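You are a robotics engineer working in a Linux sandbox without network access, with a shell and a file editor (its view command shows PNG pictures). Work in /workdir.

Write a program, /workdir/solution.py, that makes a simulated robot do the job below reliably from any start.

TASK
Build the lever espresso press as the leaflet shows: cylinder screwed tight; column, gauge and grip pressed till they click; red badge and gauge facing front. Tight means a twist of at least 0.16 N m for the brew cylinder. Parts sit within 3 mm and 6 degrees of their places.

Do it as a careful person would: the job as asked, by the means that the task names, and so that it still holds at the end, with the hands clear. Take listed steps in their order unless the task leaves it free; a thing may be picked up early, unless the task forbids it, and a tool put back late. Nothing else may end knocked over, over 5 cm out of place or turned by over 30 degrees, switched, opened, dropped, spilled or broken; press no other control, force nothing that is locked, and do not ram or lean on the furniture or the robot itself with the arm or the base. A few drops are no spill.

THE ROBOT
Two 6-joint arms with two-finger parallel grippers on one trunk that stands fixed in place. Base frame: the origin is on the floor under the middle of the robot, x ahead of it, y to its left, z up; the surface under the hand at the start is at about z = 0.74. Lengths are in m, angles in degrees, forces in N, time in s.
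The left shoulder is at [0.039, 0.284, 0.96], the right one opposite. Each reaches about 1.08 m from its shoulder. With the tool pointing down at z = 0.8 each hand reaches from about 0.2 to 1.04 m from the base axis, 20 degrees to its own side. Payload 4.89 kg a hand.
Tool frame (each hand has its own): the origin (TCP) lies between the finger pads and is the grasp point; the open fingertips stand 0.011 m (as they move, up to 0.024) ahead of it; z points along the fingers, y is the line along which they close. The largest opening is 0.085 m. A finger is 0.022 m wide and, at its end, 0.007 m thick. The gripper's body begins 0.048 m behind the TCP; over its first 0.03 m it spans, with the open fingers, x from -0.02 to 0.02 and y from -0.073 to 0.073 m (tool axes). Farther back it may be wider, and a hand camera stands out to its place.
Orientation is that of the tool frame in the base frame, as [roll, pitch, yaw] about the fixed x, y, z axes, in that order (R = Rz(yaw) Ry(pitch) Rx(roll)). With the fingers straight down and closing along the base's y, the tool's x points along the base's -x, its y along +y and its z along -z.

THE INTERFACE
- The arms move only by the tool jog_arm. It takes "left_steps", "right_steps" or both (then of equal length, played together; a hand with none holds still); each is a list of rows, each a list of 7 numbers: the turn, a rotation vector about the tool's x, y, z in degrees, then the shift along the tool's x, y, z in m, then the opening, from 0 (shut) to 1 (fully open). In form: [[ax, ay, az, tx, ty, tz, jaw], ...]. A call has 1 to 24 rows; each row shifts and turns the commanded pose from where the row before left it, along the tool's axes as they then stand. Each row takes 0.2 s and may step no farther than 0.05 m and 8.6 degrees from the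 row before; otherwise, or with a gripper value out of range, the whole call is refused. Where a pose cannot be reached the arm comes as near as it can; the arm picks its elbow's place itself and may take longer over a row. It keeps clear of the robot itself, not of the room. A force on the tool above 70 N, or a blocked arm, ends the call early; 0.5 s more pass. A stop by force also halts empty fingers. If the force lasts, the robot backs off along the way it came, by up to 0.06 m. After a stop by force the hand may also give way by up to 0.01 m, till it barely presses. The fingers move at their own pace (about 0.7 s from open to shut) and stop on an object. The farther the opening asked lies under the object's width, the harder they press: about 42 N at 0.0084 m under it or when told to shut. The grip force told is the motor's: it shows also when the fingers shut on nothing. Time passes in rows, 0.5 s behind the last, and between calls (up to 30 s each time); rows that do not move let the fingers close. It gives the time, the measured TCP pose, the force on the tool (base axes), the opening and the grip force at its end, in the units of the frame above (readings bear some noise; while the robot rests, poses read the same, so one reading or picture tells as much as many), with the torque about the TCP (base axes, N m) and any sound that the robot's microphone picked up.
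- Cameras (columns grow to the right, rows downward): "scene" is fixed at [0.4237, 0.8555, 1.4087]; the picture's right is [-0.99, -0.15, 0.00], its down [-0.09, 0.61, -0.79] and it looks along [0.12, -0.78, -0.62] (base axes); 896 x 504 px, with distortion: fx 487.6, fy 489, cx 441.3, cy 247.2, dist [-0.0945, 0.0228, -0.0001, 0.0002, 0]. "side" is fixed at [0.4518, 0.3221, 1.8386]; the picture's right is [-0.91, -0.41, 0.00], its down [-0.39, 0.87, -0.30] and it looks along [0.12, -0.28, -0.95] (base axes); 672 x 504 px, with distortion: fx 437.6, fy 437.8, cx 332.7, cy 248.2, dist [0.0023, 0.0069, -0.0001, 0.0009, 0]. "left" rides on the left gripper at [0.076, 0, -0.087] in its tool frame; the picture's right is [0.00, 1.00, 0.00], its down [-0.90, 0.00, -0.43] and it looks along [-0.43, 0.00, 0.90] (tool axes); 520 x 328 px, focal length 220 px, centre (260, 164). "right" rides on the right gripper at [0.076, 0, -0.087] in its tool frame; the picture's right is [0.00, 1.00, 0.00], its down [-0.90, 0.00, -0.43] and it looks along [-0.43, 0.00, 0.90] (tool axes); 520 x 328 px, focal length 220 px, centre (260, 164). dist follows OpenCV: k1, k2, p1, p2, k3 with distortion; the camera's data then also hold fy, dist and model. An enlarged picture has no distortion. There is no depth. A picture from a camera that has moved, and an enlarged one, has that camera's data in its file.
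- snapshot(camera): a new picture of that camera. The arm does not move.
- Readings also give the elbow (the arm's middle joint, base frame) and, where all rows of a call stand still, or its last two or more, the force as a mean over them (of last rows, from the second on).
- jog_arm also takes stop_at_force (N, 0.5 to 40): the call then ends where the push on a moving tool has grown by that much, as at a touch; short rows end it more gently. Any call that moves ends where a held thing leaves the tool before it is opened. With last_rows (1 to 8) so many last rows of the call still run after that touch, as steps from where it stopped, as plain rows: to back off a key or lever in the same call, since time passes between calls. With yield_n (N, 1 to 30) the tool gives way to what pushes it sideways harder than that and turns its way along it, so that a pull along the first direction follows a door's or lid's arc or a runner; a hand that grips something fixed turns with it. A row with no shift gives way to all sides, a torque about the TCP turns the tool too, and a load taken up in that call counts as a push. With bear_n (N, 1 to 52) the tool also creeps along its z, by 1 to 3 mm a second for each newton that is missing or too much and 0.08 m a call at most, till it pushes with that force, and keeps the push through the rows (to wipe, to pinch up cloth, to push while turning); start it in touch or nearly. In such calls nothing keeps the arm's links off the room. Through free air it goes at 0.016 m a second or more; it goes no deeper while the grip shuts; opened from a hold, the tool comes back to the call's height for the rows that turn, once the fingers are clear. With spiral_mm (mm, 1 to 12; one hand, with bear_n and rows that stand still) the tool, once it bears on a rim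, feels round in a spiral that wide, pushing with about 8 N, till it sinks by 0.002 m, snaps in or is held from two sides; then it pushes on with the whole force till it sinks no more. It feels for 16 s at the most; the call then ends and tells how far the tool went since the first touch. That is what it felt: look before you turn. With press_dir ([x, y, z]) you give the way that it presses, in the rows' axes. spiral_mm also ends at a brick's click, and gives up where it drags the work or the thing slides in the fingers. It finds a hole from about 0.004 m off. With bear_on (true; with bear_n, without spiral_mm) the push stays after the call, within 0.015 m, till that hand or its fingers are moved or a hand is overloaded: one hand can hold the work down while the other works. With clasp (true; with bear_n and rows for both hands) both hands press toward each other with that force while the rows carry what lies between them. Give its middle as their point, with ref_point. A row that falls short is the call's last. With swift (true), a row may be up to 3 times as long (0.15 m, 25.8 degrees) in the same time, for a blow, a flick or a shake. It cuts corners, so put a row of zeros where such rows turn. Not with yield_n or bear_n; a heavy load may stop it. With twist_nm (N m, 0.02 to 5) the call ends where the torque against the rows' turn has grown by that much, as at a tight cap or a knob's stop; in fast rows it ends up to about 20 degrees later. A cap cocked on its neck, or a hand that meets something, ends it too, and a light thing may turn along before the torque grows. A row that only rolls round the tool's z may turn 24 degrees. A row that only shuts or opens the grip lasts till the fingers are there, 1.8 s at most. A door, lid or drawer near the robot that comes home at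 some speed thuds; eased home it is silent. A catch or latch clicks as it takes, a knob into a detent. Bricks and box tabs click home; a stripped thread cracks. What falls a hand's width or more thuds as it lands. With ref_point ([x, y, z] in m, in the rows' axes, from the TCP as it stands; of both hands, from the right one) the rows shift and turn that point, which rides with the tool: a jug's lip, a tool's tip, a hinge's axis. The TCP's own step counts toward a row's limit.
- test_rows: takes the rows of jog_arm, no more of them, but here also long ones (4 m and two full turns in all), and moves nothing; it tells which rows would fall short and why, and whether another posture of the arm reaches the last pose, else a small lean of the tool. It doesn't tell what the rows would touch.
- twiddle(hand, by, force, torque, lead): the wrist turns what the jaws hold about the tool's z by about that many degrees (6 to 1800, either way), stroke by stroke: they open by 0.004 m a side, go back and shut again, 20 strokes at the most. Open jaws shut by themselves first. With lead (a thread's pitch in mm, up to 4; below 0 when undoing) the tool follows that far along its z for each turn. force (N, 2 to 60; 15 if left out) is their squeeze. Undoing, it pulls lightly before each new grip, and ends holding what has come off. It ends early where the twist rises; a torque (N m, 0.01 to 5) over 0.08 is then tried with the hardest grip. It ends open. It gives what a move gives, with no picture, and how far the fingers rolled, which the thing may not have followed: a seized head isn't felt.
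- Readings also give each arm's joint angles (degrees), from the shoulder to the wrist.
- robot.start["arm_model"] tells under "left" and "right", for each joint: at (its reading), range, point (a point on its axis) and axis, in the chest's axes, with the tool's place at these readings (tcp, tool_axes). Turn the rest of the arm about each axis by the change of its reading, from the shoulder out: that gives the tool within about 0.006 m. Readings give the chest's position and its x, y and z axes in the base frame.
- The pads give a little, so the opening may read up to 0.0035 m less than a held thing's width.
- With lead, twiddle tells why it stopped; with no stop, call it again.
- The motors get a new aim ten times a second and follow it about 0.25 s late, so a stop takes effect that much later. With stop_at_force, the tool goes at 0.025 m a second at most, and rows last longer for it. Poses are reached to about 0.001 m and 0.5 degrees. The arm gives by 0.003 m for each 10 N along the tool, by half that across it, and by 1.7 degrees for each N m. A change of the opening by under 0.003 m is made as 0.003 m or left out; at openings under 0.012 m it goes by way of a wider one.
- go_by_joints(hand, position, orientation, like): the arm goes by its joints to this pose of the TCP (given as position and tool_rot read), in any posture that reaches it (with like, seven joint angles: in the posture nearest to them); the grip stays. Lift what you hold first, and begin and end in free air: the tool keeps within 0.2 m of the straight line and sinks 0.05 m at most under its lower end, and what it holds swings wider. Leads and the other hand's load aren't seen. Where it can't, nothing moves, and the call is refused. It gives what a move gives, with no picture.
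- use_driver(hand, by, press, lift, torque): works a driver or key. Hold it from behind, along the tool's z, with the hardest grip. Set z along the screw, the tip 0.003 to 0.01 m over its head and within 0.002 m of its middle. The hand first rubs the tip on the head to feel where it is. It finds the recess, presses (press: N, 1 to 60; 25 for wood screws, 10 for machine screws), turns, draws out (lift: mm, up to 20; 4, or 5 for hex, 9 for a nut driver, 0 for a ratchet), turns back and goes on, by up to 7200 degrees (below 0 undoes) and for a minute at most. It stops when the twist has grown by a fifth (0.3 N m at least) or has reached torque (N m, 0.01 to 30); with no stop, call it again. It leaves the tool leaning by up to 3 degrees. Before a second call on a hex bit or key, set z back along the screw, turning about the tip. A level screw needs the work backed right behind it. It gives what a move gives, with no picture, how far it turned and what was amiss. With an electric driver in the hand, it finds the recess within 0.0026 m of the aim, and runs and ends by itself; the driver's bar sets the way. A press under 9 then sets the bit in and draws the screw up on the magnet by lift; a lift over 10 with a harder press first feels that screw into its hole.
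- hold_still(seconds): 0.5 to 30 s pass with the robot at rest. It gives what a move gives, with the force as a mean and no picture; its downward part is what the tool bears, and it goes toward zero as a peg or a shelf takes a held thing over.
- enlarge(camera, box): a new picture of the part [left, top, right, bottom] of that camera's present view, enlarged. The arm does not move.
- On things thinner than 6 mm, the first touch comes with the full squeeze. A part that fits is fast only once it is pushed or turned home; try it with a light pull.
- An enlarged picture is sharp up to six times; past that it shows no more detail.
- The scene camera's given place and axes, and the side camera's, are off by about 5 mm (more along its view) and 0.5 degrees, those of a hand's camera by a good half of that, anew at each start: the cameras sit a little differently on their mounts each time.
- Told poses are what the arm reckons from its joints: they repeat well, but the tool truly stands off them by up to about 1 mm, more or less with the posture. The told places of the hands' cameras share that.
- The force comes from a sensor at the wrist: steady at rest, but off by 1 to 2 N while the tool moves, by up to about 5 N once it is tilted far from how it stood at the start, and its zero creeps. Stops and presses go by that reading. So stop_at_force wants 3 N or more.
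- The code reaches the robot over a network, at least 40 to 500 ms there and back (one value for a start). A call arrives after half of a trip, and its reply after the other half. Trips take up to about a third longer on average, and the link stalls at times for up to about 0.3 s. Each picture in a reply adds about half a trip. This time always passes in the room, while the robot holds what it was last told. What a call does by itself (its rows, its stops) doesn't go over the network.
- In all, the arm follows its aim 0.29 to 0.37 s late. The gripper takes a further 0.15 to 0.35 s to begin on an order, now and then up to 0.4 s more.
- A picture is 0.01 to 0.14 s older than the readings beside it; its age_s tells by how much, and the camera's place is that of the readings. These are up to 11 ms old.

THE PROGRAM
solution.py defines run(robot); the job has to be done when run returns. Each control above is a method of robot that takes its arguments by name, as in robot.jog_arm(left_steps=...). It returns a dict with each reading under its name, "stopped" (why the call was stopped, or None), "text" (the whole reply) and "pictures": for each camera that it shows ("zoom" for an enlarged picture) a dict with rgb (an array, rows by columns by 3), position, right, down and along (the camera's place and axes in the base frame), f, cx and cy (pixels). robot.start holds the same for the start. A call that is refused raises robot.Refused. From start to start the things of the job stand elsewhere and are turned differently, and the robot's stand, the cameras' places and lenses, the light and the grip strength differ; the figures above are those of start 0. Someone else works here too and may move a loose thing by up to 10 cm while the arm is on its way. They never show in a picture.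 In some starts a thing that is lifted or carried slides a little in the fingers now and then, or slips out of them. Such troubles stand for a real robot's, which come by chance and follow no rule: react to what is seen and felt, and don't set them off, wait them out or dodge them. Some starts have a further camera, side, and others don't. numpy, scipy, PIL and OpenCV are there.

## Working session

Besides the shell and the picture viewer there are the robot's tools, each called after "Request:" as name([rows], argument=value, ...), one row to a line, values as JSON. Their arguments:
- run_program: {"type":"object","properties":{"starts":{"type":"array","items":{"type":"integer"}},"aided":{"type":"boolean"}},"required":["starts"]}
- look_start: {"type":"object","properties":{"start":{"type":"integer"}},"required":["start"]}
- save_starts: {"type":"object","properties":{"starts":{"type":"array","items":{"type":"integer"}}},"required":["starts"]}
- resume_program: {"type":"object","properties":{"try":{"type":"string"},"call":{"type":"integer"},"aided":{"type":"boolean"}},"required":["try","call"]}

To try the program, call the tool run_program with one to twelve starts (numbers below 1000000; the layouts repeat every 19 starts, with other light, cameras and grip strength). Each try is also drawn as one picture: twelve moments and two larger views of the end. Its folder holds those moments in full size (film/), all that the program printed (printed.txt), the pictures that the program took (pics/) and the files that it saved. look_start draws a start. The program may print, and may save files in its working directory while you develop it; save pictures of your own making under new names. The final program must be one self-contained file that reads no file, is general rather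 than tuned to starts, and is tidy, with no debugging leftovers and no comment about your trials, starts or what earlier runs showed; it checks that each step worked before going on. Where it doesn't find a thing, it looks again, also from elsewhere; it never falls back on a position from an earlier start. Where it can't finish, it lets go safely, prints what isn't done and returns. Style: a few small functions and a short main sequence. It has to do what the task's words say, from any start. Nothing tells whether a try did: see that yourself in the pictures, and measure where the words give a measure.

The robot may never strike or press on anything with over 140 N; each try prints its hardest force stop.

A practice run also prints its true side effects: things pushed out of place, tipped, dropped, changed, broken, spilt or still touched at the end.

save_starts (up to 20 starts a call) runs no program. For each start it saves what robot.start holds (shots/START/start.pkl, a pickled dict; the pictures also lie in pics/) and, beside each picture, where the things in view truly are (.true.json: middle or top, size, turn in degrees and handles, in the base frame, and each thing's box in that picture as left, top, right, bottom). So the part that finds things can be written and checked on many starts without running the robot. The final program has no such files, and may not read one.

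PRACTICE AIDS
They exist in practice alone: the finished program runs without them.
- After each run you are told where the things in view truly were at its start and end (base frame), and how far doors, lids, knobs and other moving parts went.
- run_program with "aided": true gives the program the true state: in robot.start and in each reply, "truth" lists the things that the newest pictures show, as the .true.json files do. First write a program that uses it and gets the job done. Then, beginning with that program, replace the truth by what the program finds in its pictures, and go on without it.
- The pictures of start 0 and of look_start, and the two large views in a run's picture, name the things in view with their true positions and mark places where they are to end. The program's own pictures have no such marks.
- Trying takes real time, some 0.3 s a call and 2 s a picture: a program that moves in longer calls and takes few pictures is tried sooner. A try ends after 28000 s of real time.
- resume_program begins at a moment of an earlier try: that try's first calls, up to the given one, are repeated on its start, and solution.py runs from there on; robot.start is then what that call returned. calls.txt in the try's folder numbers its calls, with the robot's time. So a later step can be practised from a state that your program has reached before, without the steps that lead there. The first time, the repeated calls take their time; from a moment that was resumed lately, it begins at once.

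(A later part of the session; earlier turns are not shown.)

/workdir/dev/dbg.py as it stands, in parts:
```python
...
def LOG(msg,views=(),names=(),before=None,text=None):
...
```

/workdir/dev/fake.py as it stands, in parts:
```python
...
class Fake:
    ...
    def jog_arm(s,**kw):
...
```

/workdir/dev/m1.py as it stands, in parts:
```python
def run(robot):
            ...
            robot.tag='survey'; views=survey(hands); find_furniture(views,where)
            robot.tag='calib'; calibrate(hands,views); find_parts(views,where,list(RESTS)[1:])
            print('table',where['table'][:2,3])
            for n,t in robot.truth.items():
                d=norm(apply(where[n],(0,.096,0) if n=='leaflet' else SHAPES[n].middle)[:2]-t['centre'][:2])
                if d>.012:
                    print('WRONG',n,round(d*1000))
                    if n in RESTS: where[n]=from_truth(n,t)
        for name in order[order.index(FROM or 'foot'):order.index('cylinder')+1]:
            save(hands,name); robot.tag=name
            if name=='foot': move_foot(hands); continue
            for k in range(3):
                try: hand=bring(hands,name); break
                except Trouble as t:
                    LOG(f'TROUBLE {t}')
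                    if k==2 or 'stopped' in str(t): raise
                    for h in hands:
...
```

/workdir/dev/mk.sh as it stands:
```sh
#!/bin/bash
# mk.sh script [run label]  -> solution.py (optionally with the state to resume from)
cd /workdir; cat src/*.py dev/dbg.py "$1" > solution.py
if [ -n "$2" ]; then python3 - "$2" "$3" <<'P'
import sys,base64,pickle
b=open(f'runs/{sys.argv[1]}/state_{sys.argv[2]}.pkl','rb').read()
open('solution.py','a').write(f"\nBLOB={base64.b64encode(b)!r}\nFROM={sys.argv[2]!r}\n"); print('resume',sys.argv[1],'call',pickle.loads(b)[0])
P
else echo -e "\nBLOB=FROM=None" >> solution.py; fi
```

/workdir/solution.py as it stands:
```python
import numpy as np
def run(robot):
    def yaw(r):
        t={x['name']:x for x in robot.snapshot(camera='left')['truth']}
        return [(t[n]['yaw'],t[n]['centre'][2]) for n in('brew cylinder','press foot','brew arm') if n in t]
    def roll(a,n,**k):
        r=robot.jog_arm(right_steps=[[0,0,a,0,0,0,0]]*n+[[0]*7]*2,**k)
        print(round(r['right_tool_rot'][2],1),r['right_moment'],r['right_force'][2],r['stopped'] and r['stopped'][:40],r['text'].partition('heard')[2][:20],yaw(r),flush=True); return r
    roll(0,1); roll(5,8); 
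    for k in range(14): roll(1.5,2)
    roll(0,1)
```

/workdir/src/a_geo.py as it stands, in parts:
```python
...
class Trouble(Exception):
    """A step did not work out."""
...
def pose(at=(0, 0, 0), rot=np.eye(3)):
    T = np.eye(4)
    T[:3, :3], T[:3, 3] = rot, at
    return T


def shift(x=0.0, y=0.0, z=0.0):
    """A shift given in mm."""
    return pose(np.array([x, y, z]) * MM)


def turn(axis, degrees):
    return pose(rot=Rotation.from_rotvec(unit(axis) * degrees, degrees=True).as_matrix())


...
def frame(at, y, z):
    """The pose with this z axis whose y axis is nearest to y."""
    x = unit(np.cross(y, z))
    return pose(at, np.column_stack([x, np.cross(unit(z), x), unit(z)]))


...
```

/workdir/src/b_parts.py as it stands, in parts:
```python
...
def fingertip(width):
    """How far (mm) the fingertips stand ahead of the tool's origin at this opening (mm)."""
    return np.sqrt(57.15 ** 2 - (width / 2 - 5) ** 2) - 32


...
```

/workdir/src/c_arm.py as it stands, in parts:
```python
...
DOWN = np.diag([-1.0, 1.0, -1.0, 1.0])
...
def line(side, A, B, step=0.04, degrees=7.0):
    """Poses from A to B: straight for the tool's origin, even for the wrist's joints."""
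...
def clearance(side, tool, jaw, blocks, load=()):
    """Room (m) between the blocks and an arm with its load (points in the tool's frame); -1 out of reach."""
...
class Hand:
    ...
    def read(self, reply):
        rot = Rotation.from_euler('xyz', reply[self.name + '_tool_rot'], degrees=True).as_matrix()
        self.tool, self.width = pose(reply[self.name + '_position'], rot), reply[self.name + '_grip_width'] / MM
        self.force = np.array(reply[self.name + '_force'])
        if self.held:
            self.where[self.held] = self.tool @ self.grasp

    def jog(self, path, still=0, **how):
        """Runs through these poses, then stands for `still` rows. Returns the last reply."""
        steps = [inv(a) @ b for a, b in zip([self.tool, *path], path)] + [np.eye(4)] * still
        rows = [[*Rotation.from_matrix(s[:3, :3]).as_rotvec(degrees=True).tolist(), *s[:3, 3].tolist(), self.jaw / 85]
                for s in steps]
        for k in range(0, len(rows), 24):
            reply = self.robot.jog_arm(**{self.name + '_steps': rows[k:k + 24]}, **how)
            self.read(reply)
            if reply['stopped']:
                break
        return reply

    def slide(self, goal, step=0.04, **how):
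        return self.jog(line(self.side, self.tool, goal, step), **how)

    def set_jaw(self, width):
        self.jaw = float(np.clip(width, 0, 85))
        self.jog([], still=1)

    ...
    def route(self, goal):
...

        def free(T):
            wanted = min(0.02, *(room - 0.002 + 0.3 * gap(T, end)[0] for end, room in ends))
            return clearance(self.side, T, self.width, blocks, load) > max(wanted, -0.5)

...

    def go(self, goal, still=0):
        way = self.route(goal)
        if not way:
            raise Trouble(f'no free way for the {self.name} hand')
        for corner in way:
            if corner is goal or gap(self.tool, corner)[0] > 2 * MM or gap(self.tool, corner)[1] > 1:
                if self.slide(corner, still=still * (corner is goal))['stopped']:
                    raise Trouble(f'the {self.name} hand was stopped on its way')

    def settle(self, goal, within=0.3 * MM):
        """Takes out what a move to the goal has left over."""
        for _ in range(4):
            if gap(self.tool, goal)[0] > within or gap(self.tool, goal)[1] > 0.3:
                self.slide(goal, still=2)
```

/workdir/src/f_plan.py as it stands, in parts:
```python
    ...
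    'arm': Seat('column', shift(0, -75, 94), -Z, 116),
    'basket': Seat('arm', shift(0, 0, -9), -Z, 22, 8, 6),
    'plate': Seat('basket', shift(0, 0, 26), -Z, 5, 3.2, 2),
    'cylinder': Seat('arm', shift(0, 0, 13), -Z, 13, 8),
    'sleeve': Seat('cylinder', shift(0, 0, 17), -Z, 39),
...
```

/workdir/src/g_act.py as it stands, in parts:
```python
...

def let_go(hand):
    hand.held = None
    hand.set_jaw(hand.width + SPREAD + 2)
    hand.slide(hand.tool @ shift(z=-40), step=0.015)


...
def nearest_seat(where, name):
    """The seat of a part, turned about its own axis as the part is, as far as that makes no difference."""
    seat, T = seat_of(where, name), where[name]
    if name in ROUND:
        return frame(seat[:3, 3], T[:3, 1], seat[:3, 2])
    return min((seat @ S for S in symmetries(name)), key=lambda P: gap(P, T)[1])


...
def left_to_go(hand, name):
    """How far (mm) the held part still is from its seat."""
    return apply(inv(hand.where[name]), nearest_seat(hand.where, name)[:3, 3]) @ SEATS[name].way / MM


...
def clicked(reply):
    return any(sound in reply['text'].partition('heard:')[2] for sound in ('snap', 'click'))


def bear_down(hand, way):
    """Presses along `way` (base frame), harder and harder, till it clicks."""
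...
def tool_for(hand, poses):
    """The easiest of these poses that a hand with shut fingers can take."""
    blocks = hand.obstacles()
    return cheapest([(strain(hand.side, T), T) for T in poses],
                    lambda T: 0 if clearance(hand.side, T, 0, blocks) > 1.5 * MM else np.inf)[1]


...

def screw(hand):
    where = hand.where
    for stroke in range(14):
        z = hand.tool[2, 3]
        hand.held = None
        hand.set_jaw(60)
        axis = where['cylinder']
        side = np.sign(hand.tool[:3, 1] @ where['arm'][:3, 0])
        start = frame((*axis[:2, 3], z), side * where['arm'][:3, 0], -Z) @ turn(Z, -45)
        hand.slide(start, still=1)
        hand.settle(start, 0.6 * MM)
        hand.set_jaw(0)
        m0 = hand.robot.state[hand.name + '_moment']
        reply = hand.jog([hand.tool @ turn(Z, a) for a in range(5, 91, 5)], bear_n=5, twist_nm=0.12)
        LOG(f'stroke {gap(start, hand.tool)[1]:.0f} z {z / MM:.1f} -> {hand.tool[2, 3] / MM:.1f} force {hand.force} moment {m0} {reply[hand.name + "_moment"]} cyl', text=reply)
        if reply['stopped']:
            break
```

Request:
resume_program(try="015_start1", call=486, aided=true)

```text
start 1: the program ran to its end; ended at 860 s after 34 calls; force stops 0; side effects: press cylinder is still touched; picture: runs/016_start1/film.png
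truly, at the start (base frame, m): press foot middle [0.774, 0.033, 0.765], turned 42.0 degrees; drip pan middle [0.616, 0.45, 0.757], turned 6.0 degrees; drip grate middle [0.597, 0.318, 0.753], turned -90.0 degrees; enamel beaker middle [0.56, 0.217, 0.774], turned 75.0 degrees; brew arm middle [0.735, 0.244, 0.766], turned -61.0 degrees; press basket middle [0.607, -0.157, 0.764], turned 61.0 degrees; shower plate middle [0.614, -0.247, 0.753], turned -89.0 degrees; heat sleeve middle [0.703, -0.163, 0.764], turned -89.0 degrees; piston middle [0.69, -0.243, 0.782], turned 96.0 degrees; lever middle [0.772, -0.234, 0.759], turned 1.0 degrees; hinge pin middle [0.826, -0.308, 0.758], turned -179.0 degrees; column middle [0.835, 0.394, 0.763], turned -31.0 degrees; brew cylinder middle [0.638, -0.344, 0.777], turned -53.0 degrees; pressure gauge middle [0.796, -0.361, 0.758], turned 8.0 degrees; lever grip middle [0.824, -0.186, 0.762], turned 1.0 degrees; lever board middle [0.714, -0.251, 0.749], turned -89.0 degrees
truly, at the end (base frame, m): press foot middle [0.604, 0.033, 0.765], turned -90.0 degrees; drip pan middle [0.586, 0.034, 0.766], turned -90.0 degrees; drip grate middle [0.586, 0.033, 0.773], turned -89.0 degrees; enamel beaker middle [0.586, 0.034, 0.803], turned 58.0 degrees; brew arm middle [0.618, 0.017, 0.869], turned -90.0 degrees; press basket middle [0.587, 0.033, 0.859], turned 74.0 degrees; shower plate middle [0.587, 0.034, 0.874], turned -50.0 degrees; heat sleeve middle [0.703, -0.163, 0.764], turned -89.0 degrees; piston middle [0.69, -0.243, 0.782], turned 96.0 degrees; lever middle [0.772, -0.234, 0.759], turned 1.0 degrees; hinge pin middle [0.826, -0.308, 0.758], turned -179.0 degrees; column middle [0.662, 0.034, 0.863], turned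 -90.0 degrees; brew cylinder middle [0.586, 0.034, 0.894], turned 177.0 degrees; lever grip middle [0.824, -0.186, 0.762], turned 1.0 degrees; frame board middle [0.682, 0.318, 0.757], turned -90.0 degrees; lever board middle [0.714, -0.251, 0.749], turned -89.0 degrees
-134.9 [-0.05, 0.02, -0.03] 0.2 None  [(-101.0, 0.894), (-90.0, 0.765), (-90.0, 0.869)]
-174.5 [0.12, -0.01, 0.01] 0.2 None  [(-141.0, 0.894), (-90.0, 0.765), (-90.0, 0.869)]
-177.6 [0.16, -0.04, 0.01] 0.0 None  [(-144.0, 0.894), (-90.0, 0.765), (-90.0, 0.869)]
179.5 [0.1, 0.05, 0.01] 0.2 None  [(-147.0, 0.894), (-90.0, 0.765), (-90.0, 0.869)]
176.4 [0.13, -0.03, 0.02] 0.1 None  [(-150.0, 0.894), (-90.0, 0.765), (-90.0, 0.869)]
173.7 [0.13, -0.03, 0.03] 0.2 None  [(-153.0, 0.894), (-90.0, 0.765), (-90.0, 0.869)]
170.7 [0.14, 0.01, 0.02] 0.6 None  [(-156.0, 0.894), (-90.0, 0.765), (-90.0, 0.869)]
167.5 [0.13, -0.17, 0.01] 0.4 None  [(-159.0, 0.894), (-90.0, 0.765), (-90.0, 0.869)]
164.5 [0.07, -0.01, 0.01] 0.6 None  [(-162.0, 0.894), (-90.0, 0.765), (-90.0, 0.869)]
161.6 [0.13, -0.05, 0.04] 0.3 None  [(-165.0, 0.894), (-90.0, 0.765), (-90.0, 0.869)]
158.6 [0.11, -0.14, 0.04] 0.2 None  [(-168.0, 0.894), (-90.0, 0.765), (-90.0, 0.869)]
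155.8 [0.17, -0.17, 0.09] 0.6 None  [(-171.0, 0.894), (-90.0, 0.765), (-90.0, 0.869)]
152.7 [0.17, -0.18, 0.15] 0.2 None  [(-174.0, 0.894), (-90.0, 0.765), (-90.0, 0.869)]
149.7 [0.16, -0.05, 0.16] 0.5 None  [(-177.0, 0.894), (-90.0, 0.765), (-90.0, 0.869)]
146.7 [0.27, -0.14, 0.21] 0.2 None  [(-180.0, 0.894), (-90.0, 0.765), (-90.0, 0.869)]
143.8 [0.31, -0.03, 0.23] 0.1 None  [(177.0, 0.894), (-90.0, 0.765), (-90.0, 0.869)]
143.8 [0.31, -0.06, 0.22] 0.5 None  [(177.0, 0.894), (-90.0, 0.765), (-90.0, 0.869)]
```

```bash
cd /workdir && sed -i 's/    roll(0,1); roll(5,8); /    roll(0,1); roll(5,16)/; s/for k in range(14): roll(1.5,2)/for k in range(6): roll(2,3)/' solution.py
```

```text
(no output)
```

Request:
resume_program(try="015_start1", call=486, aided=true)

```text
start 1: the program ran to its end; ended at 850 s after 18 calls; force stops 0; side effects: press cylinder is still touched; picture: runs/017_start1/film.png
truly, at the start (base frame, m): press foot middle [0.774, 0.033, 0.765], turned 42.0 degrees; drip pan middle [0.616, 0.45, 0.757], turned 6.0 degrees; drip grate middle [0.597, 0.318, 0.753], turned -90.0 degrees; enamel beaker middle [0.56, 0.217, 0.774], turned 75.0 degrees; brew arm middle [0.735, 0.244, 0.766], turned -61.0 degrees; press basket middle [0.607, -0.157, 0.764], turned 61.0 degrees; shower plate middle [0.614, -0.247, 0.753], turned -89.0 degrees; heat sleeve middle [0.703, -0.163, 0.764], turned -89.0 degrees; piston middle [0.69, -0.243, 0.782], turned 96.0 degrees; lever middle [0.772, -0.234, 0.759], turned 1.0 degrees; hinge pin middle [0.826, -0.308, 0.758], turned -179.0 degrees; column middle [0.835, 0.394, 0.763], turned -31.0 degrees; brew cylinder middle [0.638, -0.344, 0.777], turned -53.0 degrees; pressure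 gauge middle [0.796, -0.361, 0.758], turned 8.0 degrees; lever grip middle [0.824, -0.186, 0.762], turned 1.0 degrees; lever board middle [0.714, -0.251, 0.749], turned -89.0 degrees
truly, at the end (base frame, m): press foot middle [0.604, 0.033, 0.765], turned -90.0 degrees; drip pan middle [0.586, 0.034, 0.766], turned -90.0 degrees; drip grate middle [0.586, 0.033, 0.773], turned -89.0 degrees; enamel beaker middle [0.586, 0.034, 0.803], turned 58.0 degrees; brew arm middle [0.617, 0.018, 0.869], turned -91.0 degrees; press basket middle [0.587, 0.034, 0.86], turned 73.0 degrees; shower plate middle [0.587, 0.035, 0.875], turned -50.0 degrees; heat sleeve middle [0.703, -0.163, 0.764], turned -89.0 degrees; piston middle [0.69, -0.243, 0.782], turned 96.0 degrees; lever middle [0.772, -0.234, 0.759], turned 1.0 degrees; column middle [0.662, 0.034, 0.863], turned -90.0 degrees; brew cylinder middle [0.587, 0.035, 0.894], turned 167.0 degrees; pressure gauge middle [0.796, -0.361, 0.758], turned 8.0 degrees; lever grip middle [0.824, -0.186, 0.762], turned 1.0 degrees; frame board middle [0.682, 0.318, 0.757], turned -90.0 degrees; lever board middle [0.714, -0.251, 0.749], turned -89.0 degrees
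-134.9 [-0.05, 0.02, -0.03] 0.2 None  [(-101.0, 0.894), (-90.0, 0.765), (-90.0, 0.869)]
145.8 [0.35, -0.15, 0.17] 0.1 None  [(179.0, 0.894), (-90.0, 0.765), (-90.0, 0.869)]
139.9 [0.32, -0.07, 0.28] 0.3 None  [(174.0, 0.894), (-90.0, 0.765), (-90.0, 0.869)]
134.1 [0.32, -0.08, 0.28] 0.1 None  [(168.0, 0.894), (-90.0, 0.765), (-90.0, 0.869)]
129.1 [0.01, -0.01, 0.89] 1.1 None  [(167.0, 0.894), (-90.0, 0.765), (-91.0, 0.869)]
122.3 [-0.01, 0.01, 0.57] 0.3 None  [(167.0, 0.894), (-90.0, 0.765), (-91.0, 0.869)]
115.7 [-0.02, -0.03, 0.24] 0.9 None  [(167.0, 0.894), (-90.0, 0.765), (-91.0, 0.869)]
110.6 [-0.01, 0.05, 0.73] 0.6 None  [(167.0, 0.894), (-90.0, 0.765), (-91.0, 0.869)]
110.6 [0.0, 0.05, 0.72] 0.7 None  [(167.0, 0.894), (-90.0, 0.765), (-91.0, 0.869)]
```

```bash
cd /workdir && python3 - <<'E'
s=open('src/c_arm.py').read()
i=s.index("        def free(T):"); j=s.index("    def go(self")
s=s[:i]+'''        def free(T, margin):
            wanted = min(margin, *(room - 0.002 + 0.3 * gap(T, end)[0] for end, room in ends))
            return clearance(self.side, T, self.width, blocks, load) > max(wanted, -0.5)

        def raised(T, height):
            return pose(Z * max(height - T[2, 3], 0)) @ T
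        heights = min(self.tool[2, 3], goal[2, 3]) + np.array([0.04, 0.08, 0.13, 0.2, 0.27, 0.34])
        middles = [pose((x, y * self.side, z)) @ DOWN for z, x, y in product((1.05, 1.15), (0.55, 0.4), (0.15, 0.35))]
        for margin, back in ((0.02, 0), (0.02, 60), (0.007, 0), (0.007, 60)):
            A, B = self.tool @ shift(z=-back), goal @ shift(z=-back)
            ways = [[]] + [[raised(A, h), raised(B, h)] for h in heights]
            for way in ways + [[raised(A, h), T, raised(B, h)] for T in middles for h in heights[::2]]:
                way = [self.tool, A, *way, B, goal]
                if all(free(T, margin) for leg in zip(way, way[1:]) for T in line(self.side, *leg, 0.025, 9)):
                    return way[1:-1] + [goal.copy()]
        return None

'''+s[j:]
i=s.index("        for corner in way:\n            if corner is goal"); j=s.index("    def settle")
s=s[:i]+'''        corners = [A for A, B in zip(way, way[1:]) if not np.allclose(A, B) and not np.allclose(A, self.tool)]
        for corner in corners + [goal]:
            if self.slide(corner, still=still * (corner is goal))['stopped']:
                raise Trouble(f'the {self.name} hand was stopped on its way')

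'''+s[j:]
s=s.replace("return way[1:-1] + [goal.copy()]","return way")
s=s.replace("""        self.force = np.array(reply[self.name + '_force'])
""","""        self.force, self.moment = np.array(reply[self.name + '_force']), np.array(reply[self.name + '_moment'])
""")
s=s.replace('''    def jog(self, path, still=0, **how):
        """Runs through these poses, then stands for `still` rows. Returns the last reply."""
        steps = [inv(a) @ b for a, b in zip([self.tool, *path], path)] + [np.eye(4)] * still
        rows = [[*Rotation.from_matrix(s[:3, :3]).as_rotvec(degrees=True).tolist(), *s[:3, 3].tolist(), self.jaw / 85]
                for s in steps]
''','''    def rows(self, path, still=0):
        steps = [inv(a) @ b for a, b in zip([self.tool, *path], path)] + [np.eye(4)] * still
        return [[*Rotation.from_matrix(s[:3, :3]).as_rotvec(degrees=True).tolist(), *s[:3, 3].tolist(), self.jaw / 85]
                for s in steps]

    def jog(self, path, still=0, **how):
        """Runs through these poses, then stands for `still` rows. Returns the last reply."""
        rows = self.rows(path, still)
''')
open('src/c_arm.py','w').write(s)
s=open('src/f_plan.py').read()
s=s.replace("shift(0, 0, -9), -Z, 22, 8, 6)","shift(0, 0, -8), -Z, 22, 7, 5)").replace("shift(0, 0, 13), -Z, 13, 8)","shift(0, 0, 14.5), -Z, 12, 6)")
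open('src/f_plan.py','w').write(s)
s=open('src/g_act.py').read()
i=s.index("def screw(")
s=s[:i]+'''def stroke(hand, degrees, step, torque):
    """Takes the cylinder anew and turns it clockwise. Tells whether the twist rose to that torque."""
    start = nearest_seat(hand.where, 'cylinder') @ shift(z=31 + fingertip(51))
    across = hand.where['arm'][:3, 0]
    start = frame(start[:3, 3], across * np.sign(hand.tool[:3, 1] @ across), -start[:3, 2]) @ turn(Z, -degrees / 2)
    hand.held = None
    hand.set_jaw(62)
    hand.slide(start, still=1)
    hand.settle(start, 0.6 * MM)
    hand.set_jaw(0)
    m0 = hand.moment
    reply = hand.jog([hand.tool @ turn(Z, a) for a in np.arange(step, degrees + 0.1, step)], bear_n=4, twist_nm=torque)
    LOG(f'stroke {gap(start, hand.tool)[1]:.0f} z {hand.tool[2, 3] / MM:.1f} force {hand.force} moment {m0} {hand.moment}', text=reply)
    return 'torque' in (reply['stopped'] or '')


def screw(hand):
    if not (any(stroke(hand, 90, 5, 0.1) for _ in range(14)) and any(stroke(hand, 36, 1.5, 0.25) for _ in range(4))):
        raise Trouble('the cylinder did not come tight')


def squeeze_grip(hand):
    """Presses the grip on while the other hand backs the column with its shut fingers."""
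    where, other = hand.where, hand.other
    back = where['column'] @ shift(0, 12.8 + 11 + 4, 190 + fingertip(0))
    tool = tool_for(other, [back @ turn(Z, a) @ DOWN for a in (90, -90)])
    way = -where['lever'][:3, 2]
    other.set_jaw(0)
    other.go(pose(way * 15 * MM) @ tool)
    other.slide(tool, still=1)
    other.slide(pose(-way * 6 * MM) @ tool, step=MM, stop_at_force=2)
    zero = hand.force
    for _ in range(24):
        reply = hand.robot.jog_arm(**{h.name + '_steps': h.rows([pose(way * s * MM) @ h.tool], 1)
                                      for h, s in ((hand, 1), (other, -1))})
        hand.read(reply), other.read(reply)
        LOG(f'squeeze left {left_to_go(hand, "grip"):.1f} {hand.force} {other.force}', text=reply)
        if clicked(reply) or (zero - hand.force) @ way > 52:
            break
    reply = hand.robot.jog_arm(**{h.name + '_steps': h.rows([pose(h.force @ way * way * 0.15 * MM) @ h.tool], 1)
                                  for h in (hand, other)})
    hand.read(reply), other.read(reply)
    LOG(f'relax {hand.force} {other.force}', text=reply)
    other.slide(pose(way * 20 * MM) @ other.tool, step=0.005)
'''
open('src/g_act.py','w').write(s)
s=open('dev/m1.py').read()
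s=s.replace("order.index('cylinder')+1","None").replace("""            let_go(hand)
""","""            if name=='gauge': bear_down(hand,-Z)
            if name=='grip': squeeze_grip(hand)
            let_go(hand)
""")
open('dev/m1.py','w').write(s)
E
bash dev/mk.sh dev/m1.py 015_start1 cylinder
```

```text
resume 015_start1 call 411
```

```bash
cd /workdir && ls src dev && wc -l src/* && cat dev/m1.py
```

```text
dev:
ba.py
ba0.pkl
ba0.py
ba1.pkl
ba1.py
base0.py
bot1.py
col.py
dbg.py
det.py
e1.py
e2.py
e3.py
e4.py
fake.py
geo.py
gt.pkl
gt.py
kin.py
lib.py
m1.py
mk.sh
mont.py
pert.py
plan.py
pmodels.py
raw.py
rect.py
t.py
x1.py

src:
a_geo.py
b_parts.py
c_arm.py
d_vision.py
e_search.py
f_plan.py
g_act.py
  162 src/a_geo.py
   81 src/b_parts.py
  156 src/c_arm.py
  159 src/d_vision.py
  200 src/e_search.py
  177 src/f_plan.py
  309 src/g_act.py
 1244 total
def run(robot):
    robot=Spy(robot)
    if BLOB: where,L,R=restore(robot,BLOB)
    else: where,L,R=two_hands(robot)
    if 'column' in built_before(FROM or 'foot'): where['column']=seat_of(where,'column')
    hands=(L,R); order=['foot',*SEATS]
    try:
        if not BLOB:
            robot.tag='survey'; views=survey(hands); find_furniture(views,where)
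            robot.tag='calib'; calibrate(hands,views); find_parts(views,where,list(RESTS)[1:])
            print('table',where['table'][:2,3])
            for n,t in robot.truth.items():
                d=norm(apply(where[n],(0,.096,0) if n=='leaflet' else SHAPES[n].middle)[:2]-t['centre'][:2])
                if d>.012:
                    print('WRONG',n,round(d*1000))
                    if n in RESTS: where[n]=from_truth(n,t)
        for name in order[order.index(FROM or 'foot'):None]:
            save(hands,name); robot.tag=name
            if name=='foot': move_foot(hands); continue
            for k in range(3):
                try: hand=bring(hands,name); break
                except Trouble as t:
                    LOG(f'TROUBLE {t}')
                    if k==2 or 'stopped' in str(t): raise
                    for h in hands:
                        if h.width<2 or not h.held: h.held=None; h.set_jaw(max(h.width+10,60)); h.slide(shift(z=40)@h.tool)
            insert(hand,name)
            if name=='cylinder': screw(hand)
            if name=='gauge': bear_down(hand,-Z)
            if name=='grip': squeeze_grip(hand)
            let_go(hand)
            if name=='column': press_column(hand)
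            check(hand,name)
    except Exception: traceback.print_exc()
    finally:
        pickle.dump(robot.scenes,open('scenes.pkl','wb'))
        if not BLOB: pickle.dump((robot.truth,[e for e in robot.log if e['tag'] in('survey','calib')]),open('data.pkl','wb'))
```

```bash
cd /workdir && cat src/a_geo.py src/b_parts.py
```

```text
from collections import namedtuple
from functools import cached_property, lru_cache
from itertools import product

import cv2
import numpy as np
from scipy.spatial.transform import Rotation

MM = 0.001
X, Y, Z = np.eye(3)
inv, norm = np.linalg.inv, np.linalg.norm


class Trouble(Exception):
    """A step did not work out."""


# ---------------------------------------------------------------- geometry

def unit(v):
    v = np.asarray(v, float)
    return v / (norm(v, axis=-1, keepdims=True) + 1e-12)


def pose(at=(0, 0, 0), rot=np.eye(3)):
    T = np.eye(4)
    T[:3, :3], T[:3, 3] = rot, at
    return T


def shift(x=0.0, y=0.0, z=0.0):
    """A shift given in mm."""
    return pose(np.array([x, y, z]) * MM)


def turn(axis, degrees):
    return pose(rot=Rotation.from_rotvec(unit(axis) * degrees, degrees=True).as_matrix())


def twist(v, centre=np.zeros(3)):
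    """A turn by the rotation vector v[:3] about centre, then a shift by v[3:]."""
    return pose(centre + v[3:], Rotation.from_rotvec(v[:3]).as_matrix()) @ pose(-centre)


def frame(at, y, z):
    """The pose with this z axis whose y axis is nearest to y."""
    x = unit(np.cross(y, z))
    return pose(at, np.column_stack([x, np.cross(unit(z), x), unit(z)]))


def apply(T, points):
    return np.asarray(points) @ T[:3, :3].T + T[:3, 3]


def angle(a, b):
    return np.degrees(np.arccos(np.clip(unit(a) @ unit(b), -1, 1)))


def gap(A, B):
    """Distance (m) and angle (degrees) between two poses."""
    return norm((A - B)[:3, 3]), np.degrees(np.arccos(np.clip(((A * B)[:3, :3].sum() - 1) / 2, -1, 1)))


def loft(colour, rings, at=(0, 0, 0), axis=Z, corner=0):
    """A solid through round (radius, z) or square (half x, half y, z) rings in mm: up outside, down inside."""
    rings, place = np.array(rings) * MM, shift(*at) @ pose(rot=np.roll(np.eye(3), np.argmax(axis) + 1, 0))
    is_round, half = rings.shape[1] == 2, rings[:, None, :-1]
    if is_round:
        a = np.linspace(0, 2 * np.pi, 40, endpoint=False)
        section = half * np.column_stack([np.cos(a), np.sin(a)])
    else:
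        arc = (0, 30, 60, 90) if corner else (0,)
        a = np.radians(np.add.outer((0, 90, 180, 270), arc)).ravel()
        signs = np.repeat([(1, 1), (-1, 1), (-1, -1), (1, -1)], len(arc), 0)
        radius = np.maximum(corner * MM + half - half.max(0), 0)
        section = (half - radius) * signs + radius * np.column_stack([np.cos(a), np.sin(a)])
    grid = np.dstack([section, np.broadcast_to(rings[:, -1:], section.shape[:2])])
    blocks = []
    for low, high in zip(rings, rings[1:]):
        a, b = np.maximum(low, high)[[0, -2]]
        if high[-1] > low[-1]:
            centre = place @ pose(Z * (low[-1] + high[-1]) / 2)
            blocks.append((centre, (a, b, (high[-1] - low[-1]) / 2, a * is_round)))
    return colour, apply(place, grid), blocks


def box(colour, a, b, z0, z1, at=(0, 0, 0)):
    return loft(colour, [(0, 0, z0), (a, b, z0), (a, b, z1), (0, 0, z1)], at)


def slab(colour, a, b, height, r, *inside):
    """A box with rounded edges; with rings for its inside, a tray."""
    arc = [(r - r * np.cos(t), r - r * np.sin(t)) for t in np.radians((90, 60, 30, 0))]
    rings = [(a - d, b - d, h) for d, h in arc] + [(a - d, b - d, height - h) for d, h in arc[::-1]]
    return loft(colour, [(0, 0, 0), *rings, *(inside or [(0, 0, height)])], corner=r)


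def rod(colour, profile, at=(0, 0, 0), axis=Z):
    return loft(colour, [(0, profile[0][1]), *profile, (0, profile[-1][1])], at, axis)


class Shape:
    """Solids as triangles (to hide things), edge and skin samples (to be seen) and blocks (to keep clear of)."""

    def __init__(self, *solids, spacing=2.03 * MM):
        tris, colours, edges = [], [], []
        for colour, v, _ in solids:
            nxt, up = np.roll(v, -1, 1), np.roll(v, -1, 0)
            far = np.roll(up, -1, 1)
            n = unit(np.round(np.cross(far - v, up - nxt) / MM ** 2, 7))
            tris += [np.stack(c, 2).reshape(-1, 3, 3) for c in ((v, nxt, far), (v, far, up))]
            colours += [colour] * 2 * len(tris[-1])
            edges += [np.stack(e, 2).reshape(-1, 4, 3) for e in
                      ((v, nxt, n, np.roll(n, 1, 0)), (v, up, n, np.roll(n, 1, 1)))]
        self.sample_faces(np.concatenate(tris), np.array(colours), 3 * spacing)
        self.sample_edges(*np.concatenate(edges).transpose(1, 0, 2), spacing)
        self.frames, self.sizes = map(np.array, zip(*(block for solid in solids for block in solid[2])))
        self.middle = (self.points.min(0) + self.points.max(0)) / 2
        self.radius = norm(self.points - self.middle, axis=1).max()
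        self.hull = np.vstack([self.skin, self.points[::3]])

    def sample_faces(self, tris, colours, spacing):
        normals = np.cross(tris[:, 1] - tris[:, 0], tris[:, 2] - tris[:, 0])
        area, random = norm(normals, axis=1) / 2, np.random.default_rng(0)
        k = random.choice(len(tris), max(300, int(area.sum() / spacing ** 2)), p=area / area.sum())
        self.skin = np.einsum('ij,ijk->ik', random.dirichlet((1, 1, 1), len(k)), tris[k])
        self.tris, self.normals, self.colours = tris[area > 1e-10], unit(normals[k]), colours[k]

    def sample_edges(self, a, b, n1, n2, spacing):
        length, bend = norm(b - a, axis=1), (n1 * n2).sum(1)
        count = np.ceil(length / spacing - 1e-6).astype(int) * (n1.any(1) & n2.any(1) & (bend < 0.99999))
        k = np.repeat(np.arange(len(a)), count)
        along = (np.arange(len(k)) - np.repeat(np.cumsum(count) - count, count) + 0.5) / count[k]
        self.points, self.tangents = a[k] + (b - a)[k] * along[:, None], unit(b - a)[k]
        self.n1, self.n2, self.sharp, self.weights = n1[k], n2[k], bend[k] < 0.8, length[k] / count[k] / spacing

    def edges(self, T, tris):
        """The edge samples that show with the shape at T, among these triangles, in the camera's frame."""
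        ray = self.points - inv(T)[:3, 3]
        k = np.flatnonzero(self.sharp | ((ray * self.n1).sum(1) * (ray * self.n2).sum(1) < 0))
        return k[in_sight(apply(T, self.points[k]), tris)]


def in_sight(points, tris):
    """Which points are hidden by none of the triangles, seen from the origin."""
    a, b, c = tris.transpose(1, 0, 2)
    det = (a * np.cross(b, c)).sum(1)
    rays, corners = unit(points), unit(tris)
    near = (det < -1e-14) & (corners.max(1) > rays.min(0) - 0.02).all(1) & (corners.min(1) < rays.max(0) + 0.02).all(1)
    a, b, c, ends = a[near], b[near], c[near], (points - 0.3 * MM * rays).astype(np.float32)
    u, v, w = (ends @ (np.cross(p, q).T / det[near]).astype(np.float32) for p, q in ((b, c), (c, a), (a, b)))
    return ~((u >= 0) & (v >= 0) & (w >= 0) & (u + v + w > 1)).any(1)


def distances(points, frames, sizes):
    """Distance of each point from each block (half x, half y, half z, corner radius); below 0 inside."""
    p = np.abs(frames[:, :3, :3].transpose(0, 2, 1) @ (points.T - frames[:, :3, 3:])) - sizes[:, :3, None]
    rounding = sizes[:, 3:]

    def corner(a, b):
        return np.sqrt(np.maximum(a, 0) ** 2 + np.maximum(b, 0) ** 2) + np.minimum(np.maximum(a, b), 0)
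    return corner(corner(p[:, 0] + rounding, p[:, 1] + rounding) - rounding, p[:, 2])


# ---------------------------------------------------------------- the things (mm; x right, y back, z up as built)

TABLE, BOARD = 0.74, 0.749
SHAPES = {
    'foot': Shape(slab('green', 60, 92.5, 18, 4),
                  loft('green', [(23.2, 21.2, 18), (23.2, 21.2, 50), (15.3, 13.3, 50), (15.3, 13.3, 18)], (0, 57.5, 0)),
                  loft('green', [(31.4, 43.5, 18), (31.4, 43.5, 22.7), (28.9, 40.9, 22.7), (28.9, 40.9, 18)], (0, -17.5, 0))),
    'pan': Shape(slab('black', 28, 40, 16, 1, (25.6, 37.7, 16), (25.6, 37.7, 2.2), (0, 0, 2.2))),
    'grate': Shape(*[box('steel', 27.8, 2.35, 5.1, 9, (0, 9.375 * i, 0)) for i in range(-4, 5)],
                   *[box('steel', 1.4, 35.5, 0, 5.1, (x, 0, 0)) for x in (-22.7, 22.7)]),
    'beaker': Shape(rod('yellow', [(18.1, 0), (20.7, 3.7), (26, 15.4), (26, 50.3), (23, 50.3), (23, 15.4), (17, 3.8)])),
    'column': Shape(box('steel', 14.9, 12.8, 0, 186), box('black', 19.8, 17.8, 86, 93.8),
                    *[box('steel', 4.3, 12.8, 186, 210, (x, 0, 0)) for x in (-10.6, 10.6)],
                    box('steel', 6.3, 1.4, 186, 210, (0, 11.4, 0)),
                    *[rod('black', [(3.3, x - 4.3), (3.3, x + 4.3)], (0, 0, 198), X) for x in (-10.6, 10.6)]),
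    'arm': Shape(loft('green', [(21.1, 19.2, 0), (21.1, 19.2, 34), (15.3, 13.3, 34), (15.3, 13.3, 0)], (0, 75, 0)),
                 loft('green', [(32.5, 0), (32.5, 20), (29.7, 20), (29.7, 13.2), (21.4, 13.2), (21.4, 0)]),
                 box('green', 11.8, 13, 0, 13.9, (0, 43, 0)), box('green', 17, 7.8, 0, 10.7, (47.7, 0, 0)),
                 loft('brass', [(8, 10.7), (8, 20), (4.2, 20), (3.3, 10.7)], (56, 0, 0))),
    'basket': Shape(rod('steel', [(20.6, 0), (20.6, 22), (24.7, 22), (24.7, 31), (18, 31), (18, 4)])),
    'plate': Shape(rod('brass', [(16.7, 0), (16.7, 5), (23.6, 5), (23.6, 9)])),
    'cylinder': Shape(loft('copper', [(28.7, 0), (28.7, 17), (25.6, 17), (25.6, 55), (24.6, 56), (20.6, 56),
                                      (19.6, 55), (19.6, 0)])),
    'sleeve': Shape(loft('black', [(29.5, 0), (29.5, 30), (26.1, 30), (26.1, 0)])),
    'piston': Shape(rod('black', [(19.1, 0), (19.1, 13), (7.4, 13), (7.4, 64), (6.5, 65)]),
                    *[loft('red', [(19.15, z), (19.15, z + 2.2)]) for z in (3.2, 7.4)]),
    'gauge': Shape(rod('steel', [(2.9, 0), (2.9, 8), (7, 8), (7, 20)]),
                   rod('steel', [(19.1, -9), (20.1, -8), (20.1, 8), (19.1, 9)], (0, 0, 38), Y)),
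    'lever': Shape(box('steel', 5.8, 9.6, 0, 119.5), rod('steel', [(4.9, 119.5), (4.9, 158)]),
                   rod('black', [(3.3, -5.8), (3.3, 5.8)], (0, 0, 9.5), X)),
    'pin': Shape(rod('brass', [(8.85, 0), (8.85, 15.6)]), rod('steel', [(3, 15.6), (3, 44)])),
    'grip': Shape(rod('brown', [(5.4, 39), (5.8, 0), (12.9, 0), (12.9, 75), (9.9, 80)])),
    'frame board': Shape(box('board', 130, 140, 0, 9),
                         loft('board', [(21, 19, 9), (21, 19, 34), (15.5, 13.5, 34), (15.5, 13.5, 9)], (-80, 75, 0)),
                         spacing=4 * MM),
    'lever board': Shape(box('board', 130, 140, 0, 9),
                         loft('board', [(9.5, 9), (9.5, 19), (3.3, 19), (3.3, 9)], (89, -2, 0)), spacing=4 * MM),
    'leaflet': Shape(box('paper', 210, 15, 0, 1, (0, 15, 0)), spacing=8 * MM),
    'table': Shape(box('wood', 600, 120, -30, 0, (0, -280, 0)), spacing=12 * MM),
}
# What has to be kept clear of where only a part of it is looked for: walls, shelf and the leaning sheet.
BULK = {
    'table': Shape(box('wall', 50, 900, -700, 900, (650, 0, 0)), box('wall', 900, 50, -700, 900, (0, 450, 0)),
                   box('wall', 900, 150, 660, 900, (0, 260, 0)), box('wall', 900, 400, -30, 0), spacing=0.1),
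    'leaflet': Shape(*[box('paper', 225, 100 - z / 5, z, z + 55, (0, 92 + z / 5, 0)) for z in range(0, 275, 55)],
                     spacing=0.1),
}
BOARDS = ('frame board', 'lever board')  # from left to right
ROUND = ('beaker', 'basket', 'plate', 'cylinder', 'sleeve', 'piston', 'pin', 'grip')
TWOFOLD = ('pan', 'grate', 'lever')
# Which of its axes may point up while a thing lies loose, in the order in which the things are sought.
RESTS = {'foot': [Z], 'arm': [Z, -Z], 'beaker': [Z, Y, -Z], 'cylinder': [Z, Y, -Z], 'column': [Y, -Y, X, -X],
         'grate': [Z, -Z], 'pan': [Z, -Z], 'grip': [Y], 'lever': [Y, X], 'basket': [Z, Y, -Z], 'sleeve': [Z, Y],
         'plate': [Z, -Z], 'piston': [Z, Y - Z / 5], 'gauge': [Y, -Y], 'pin': [Y, Z]}
# Mean and spread of log(red / green), log(blue / green) and log brightness, against the table's.
COLOURS = {'wood': (0.09, -0.04, 0.1, 0.04, 0.05, 0.25), 'board': (-0.17, 0.23, 0.15, 0.03, 0.04, 0.25),
           'steel': (-0.09, 0.18, 0.45, 0.05, 0.06, 0.45), 'black': (-0.08, 0.18, -0.75, 0.07, 0.07, 0.3),
           'green': (-0.5, -0.02, -0.1, 0.16, 0.1, 0.4), 'yellow': (0.07, -0.9, 0.05, 0.1, 0.45, 0.4),
           'brass': (0.1, -0.65, 0.15, 0.13, 0.2, 0.5), 'brown': (0.23, -0.05, -0.35, 0.08, 0.1, 0.3),
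           'copper': (0.4, -0.2, -0.25, 0.15, 0.15, 0.5), 'red': (0.6, 0.05, -0.4, 0.25, 0.2, 0.5),
           'paper': (-0.06, 0.08, 0.35, 0.04, 0.06, 0.35), 'floor': (0.02, 0.02, -0.45, 0.03, 0.04, 0.4)}


def fingertip(width):
    """How far (mm) the fingertips stand ahead of the tool's origin at this opening (mm)."""
    return np.sqrt(57.15 ** 2 - (width / 2 - 5) ** 2) - 32


@lru_cache(None)
def gripper(width):
    tip, w = fingertip(width), width / 2
    fingers = [solid for s in (-1, 1) for solid in (
        box('black', 11, 3.5, tip - 37.5, tip, (0, s * (w + 3.5), 0)),
        box('black', 8, 3, tip - 40, tip - 7, (0, s * (w + 10), 0)),
        box('black', 15, 16, -50, tip - 39, (0, s * (w + 17), 0)),
        box('black', 15, 15, -60, tip - 52, (0, s * (43 + width / 5), 0)))]
    return Shape(*fingers, box('black', 21, 65 + width / 7, -100, -49), rod('black', [(42, -200), (42, -100)]),
                 box('black', 14, 17, -124, -82, (-43, 0, 0)), box('black', 32, 18, -122, -80, (69, 0, 0)),
                 spacing=3.1 * MM)
```

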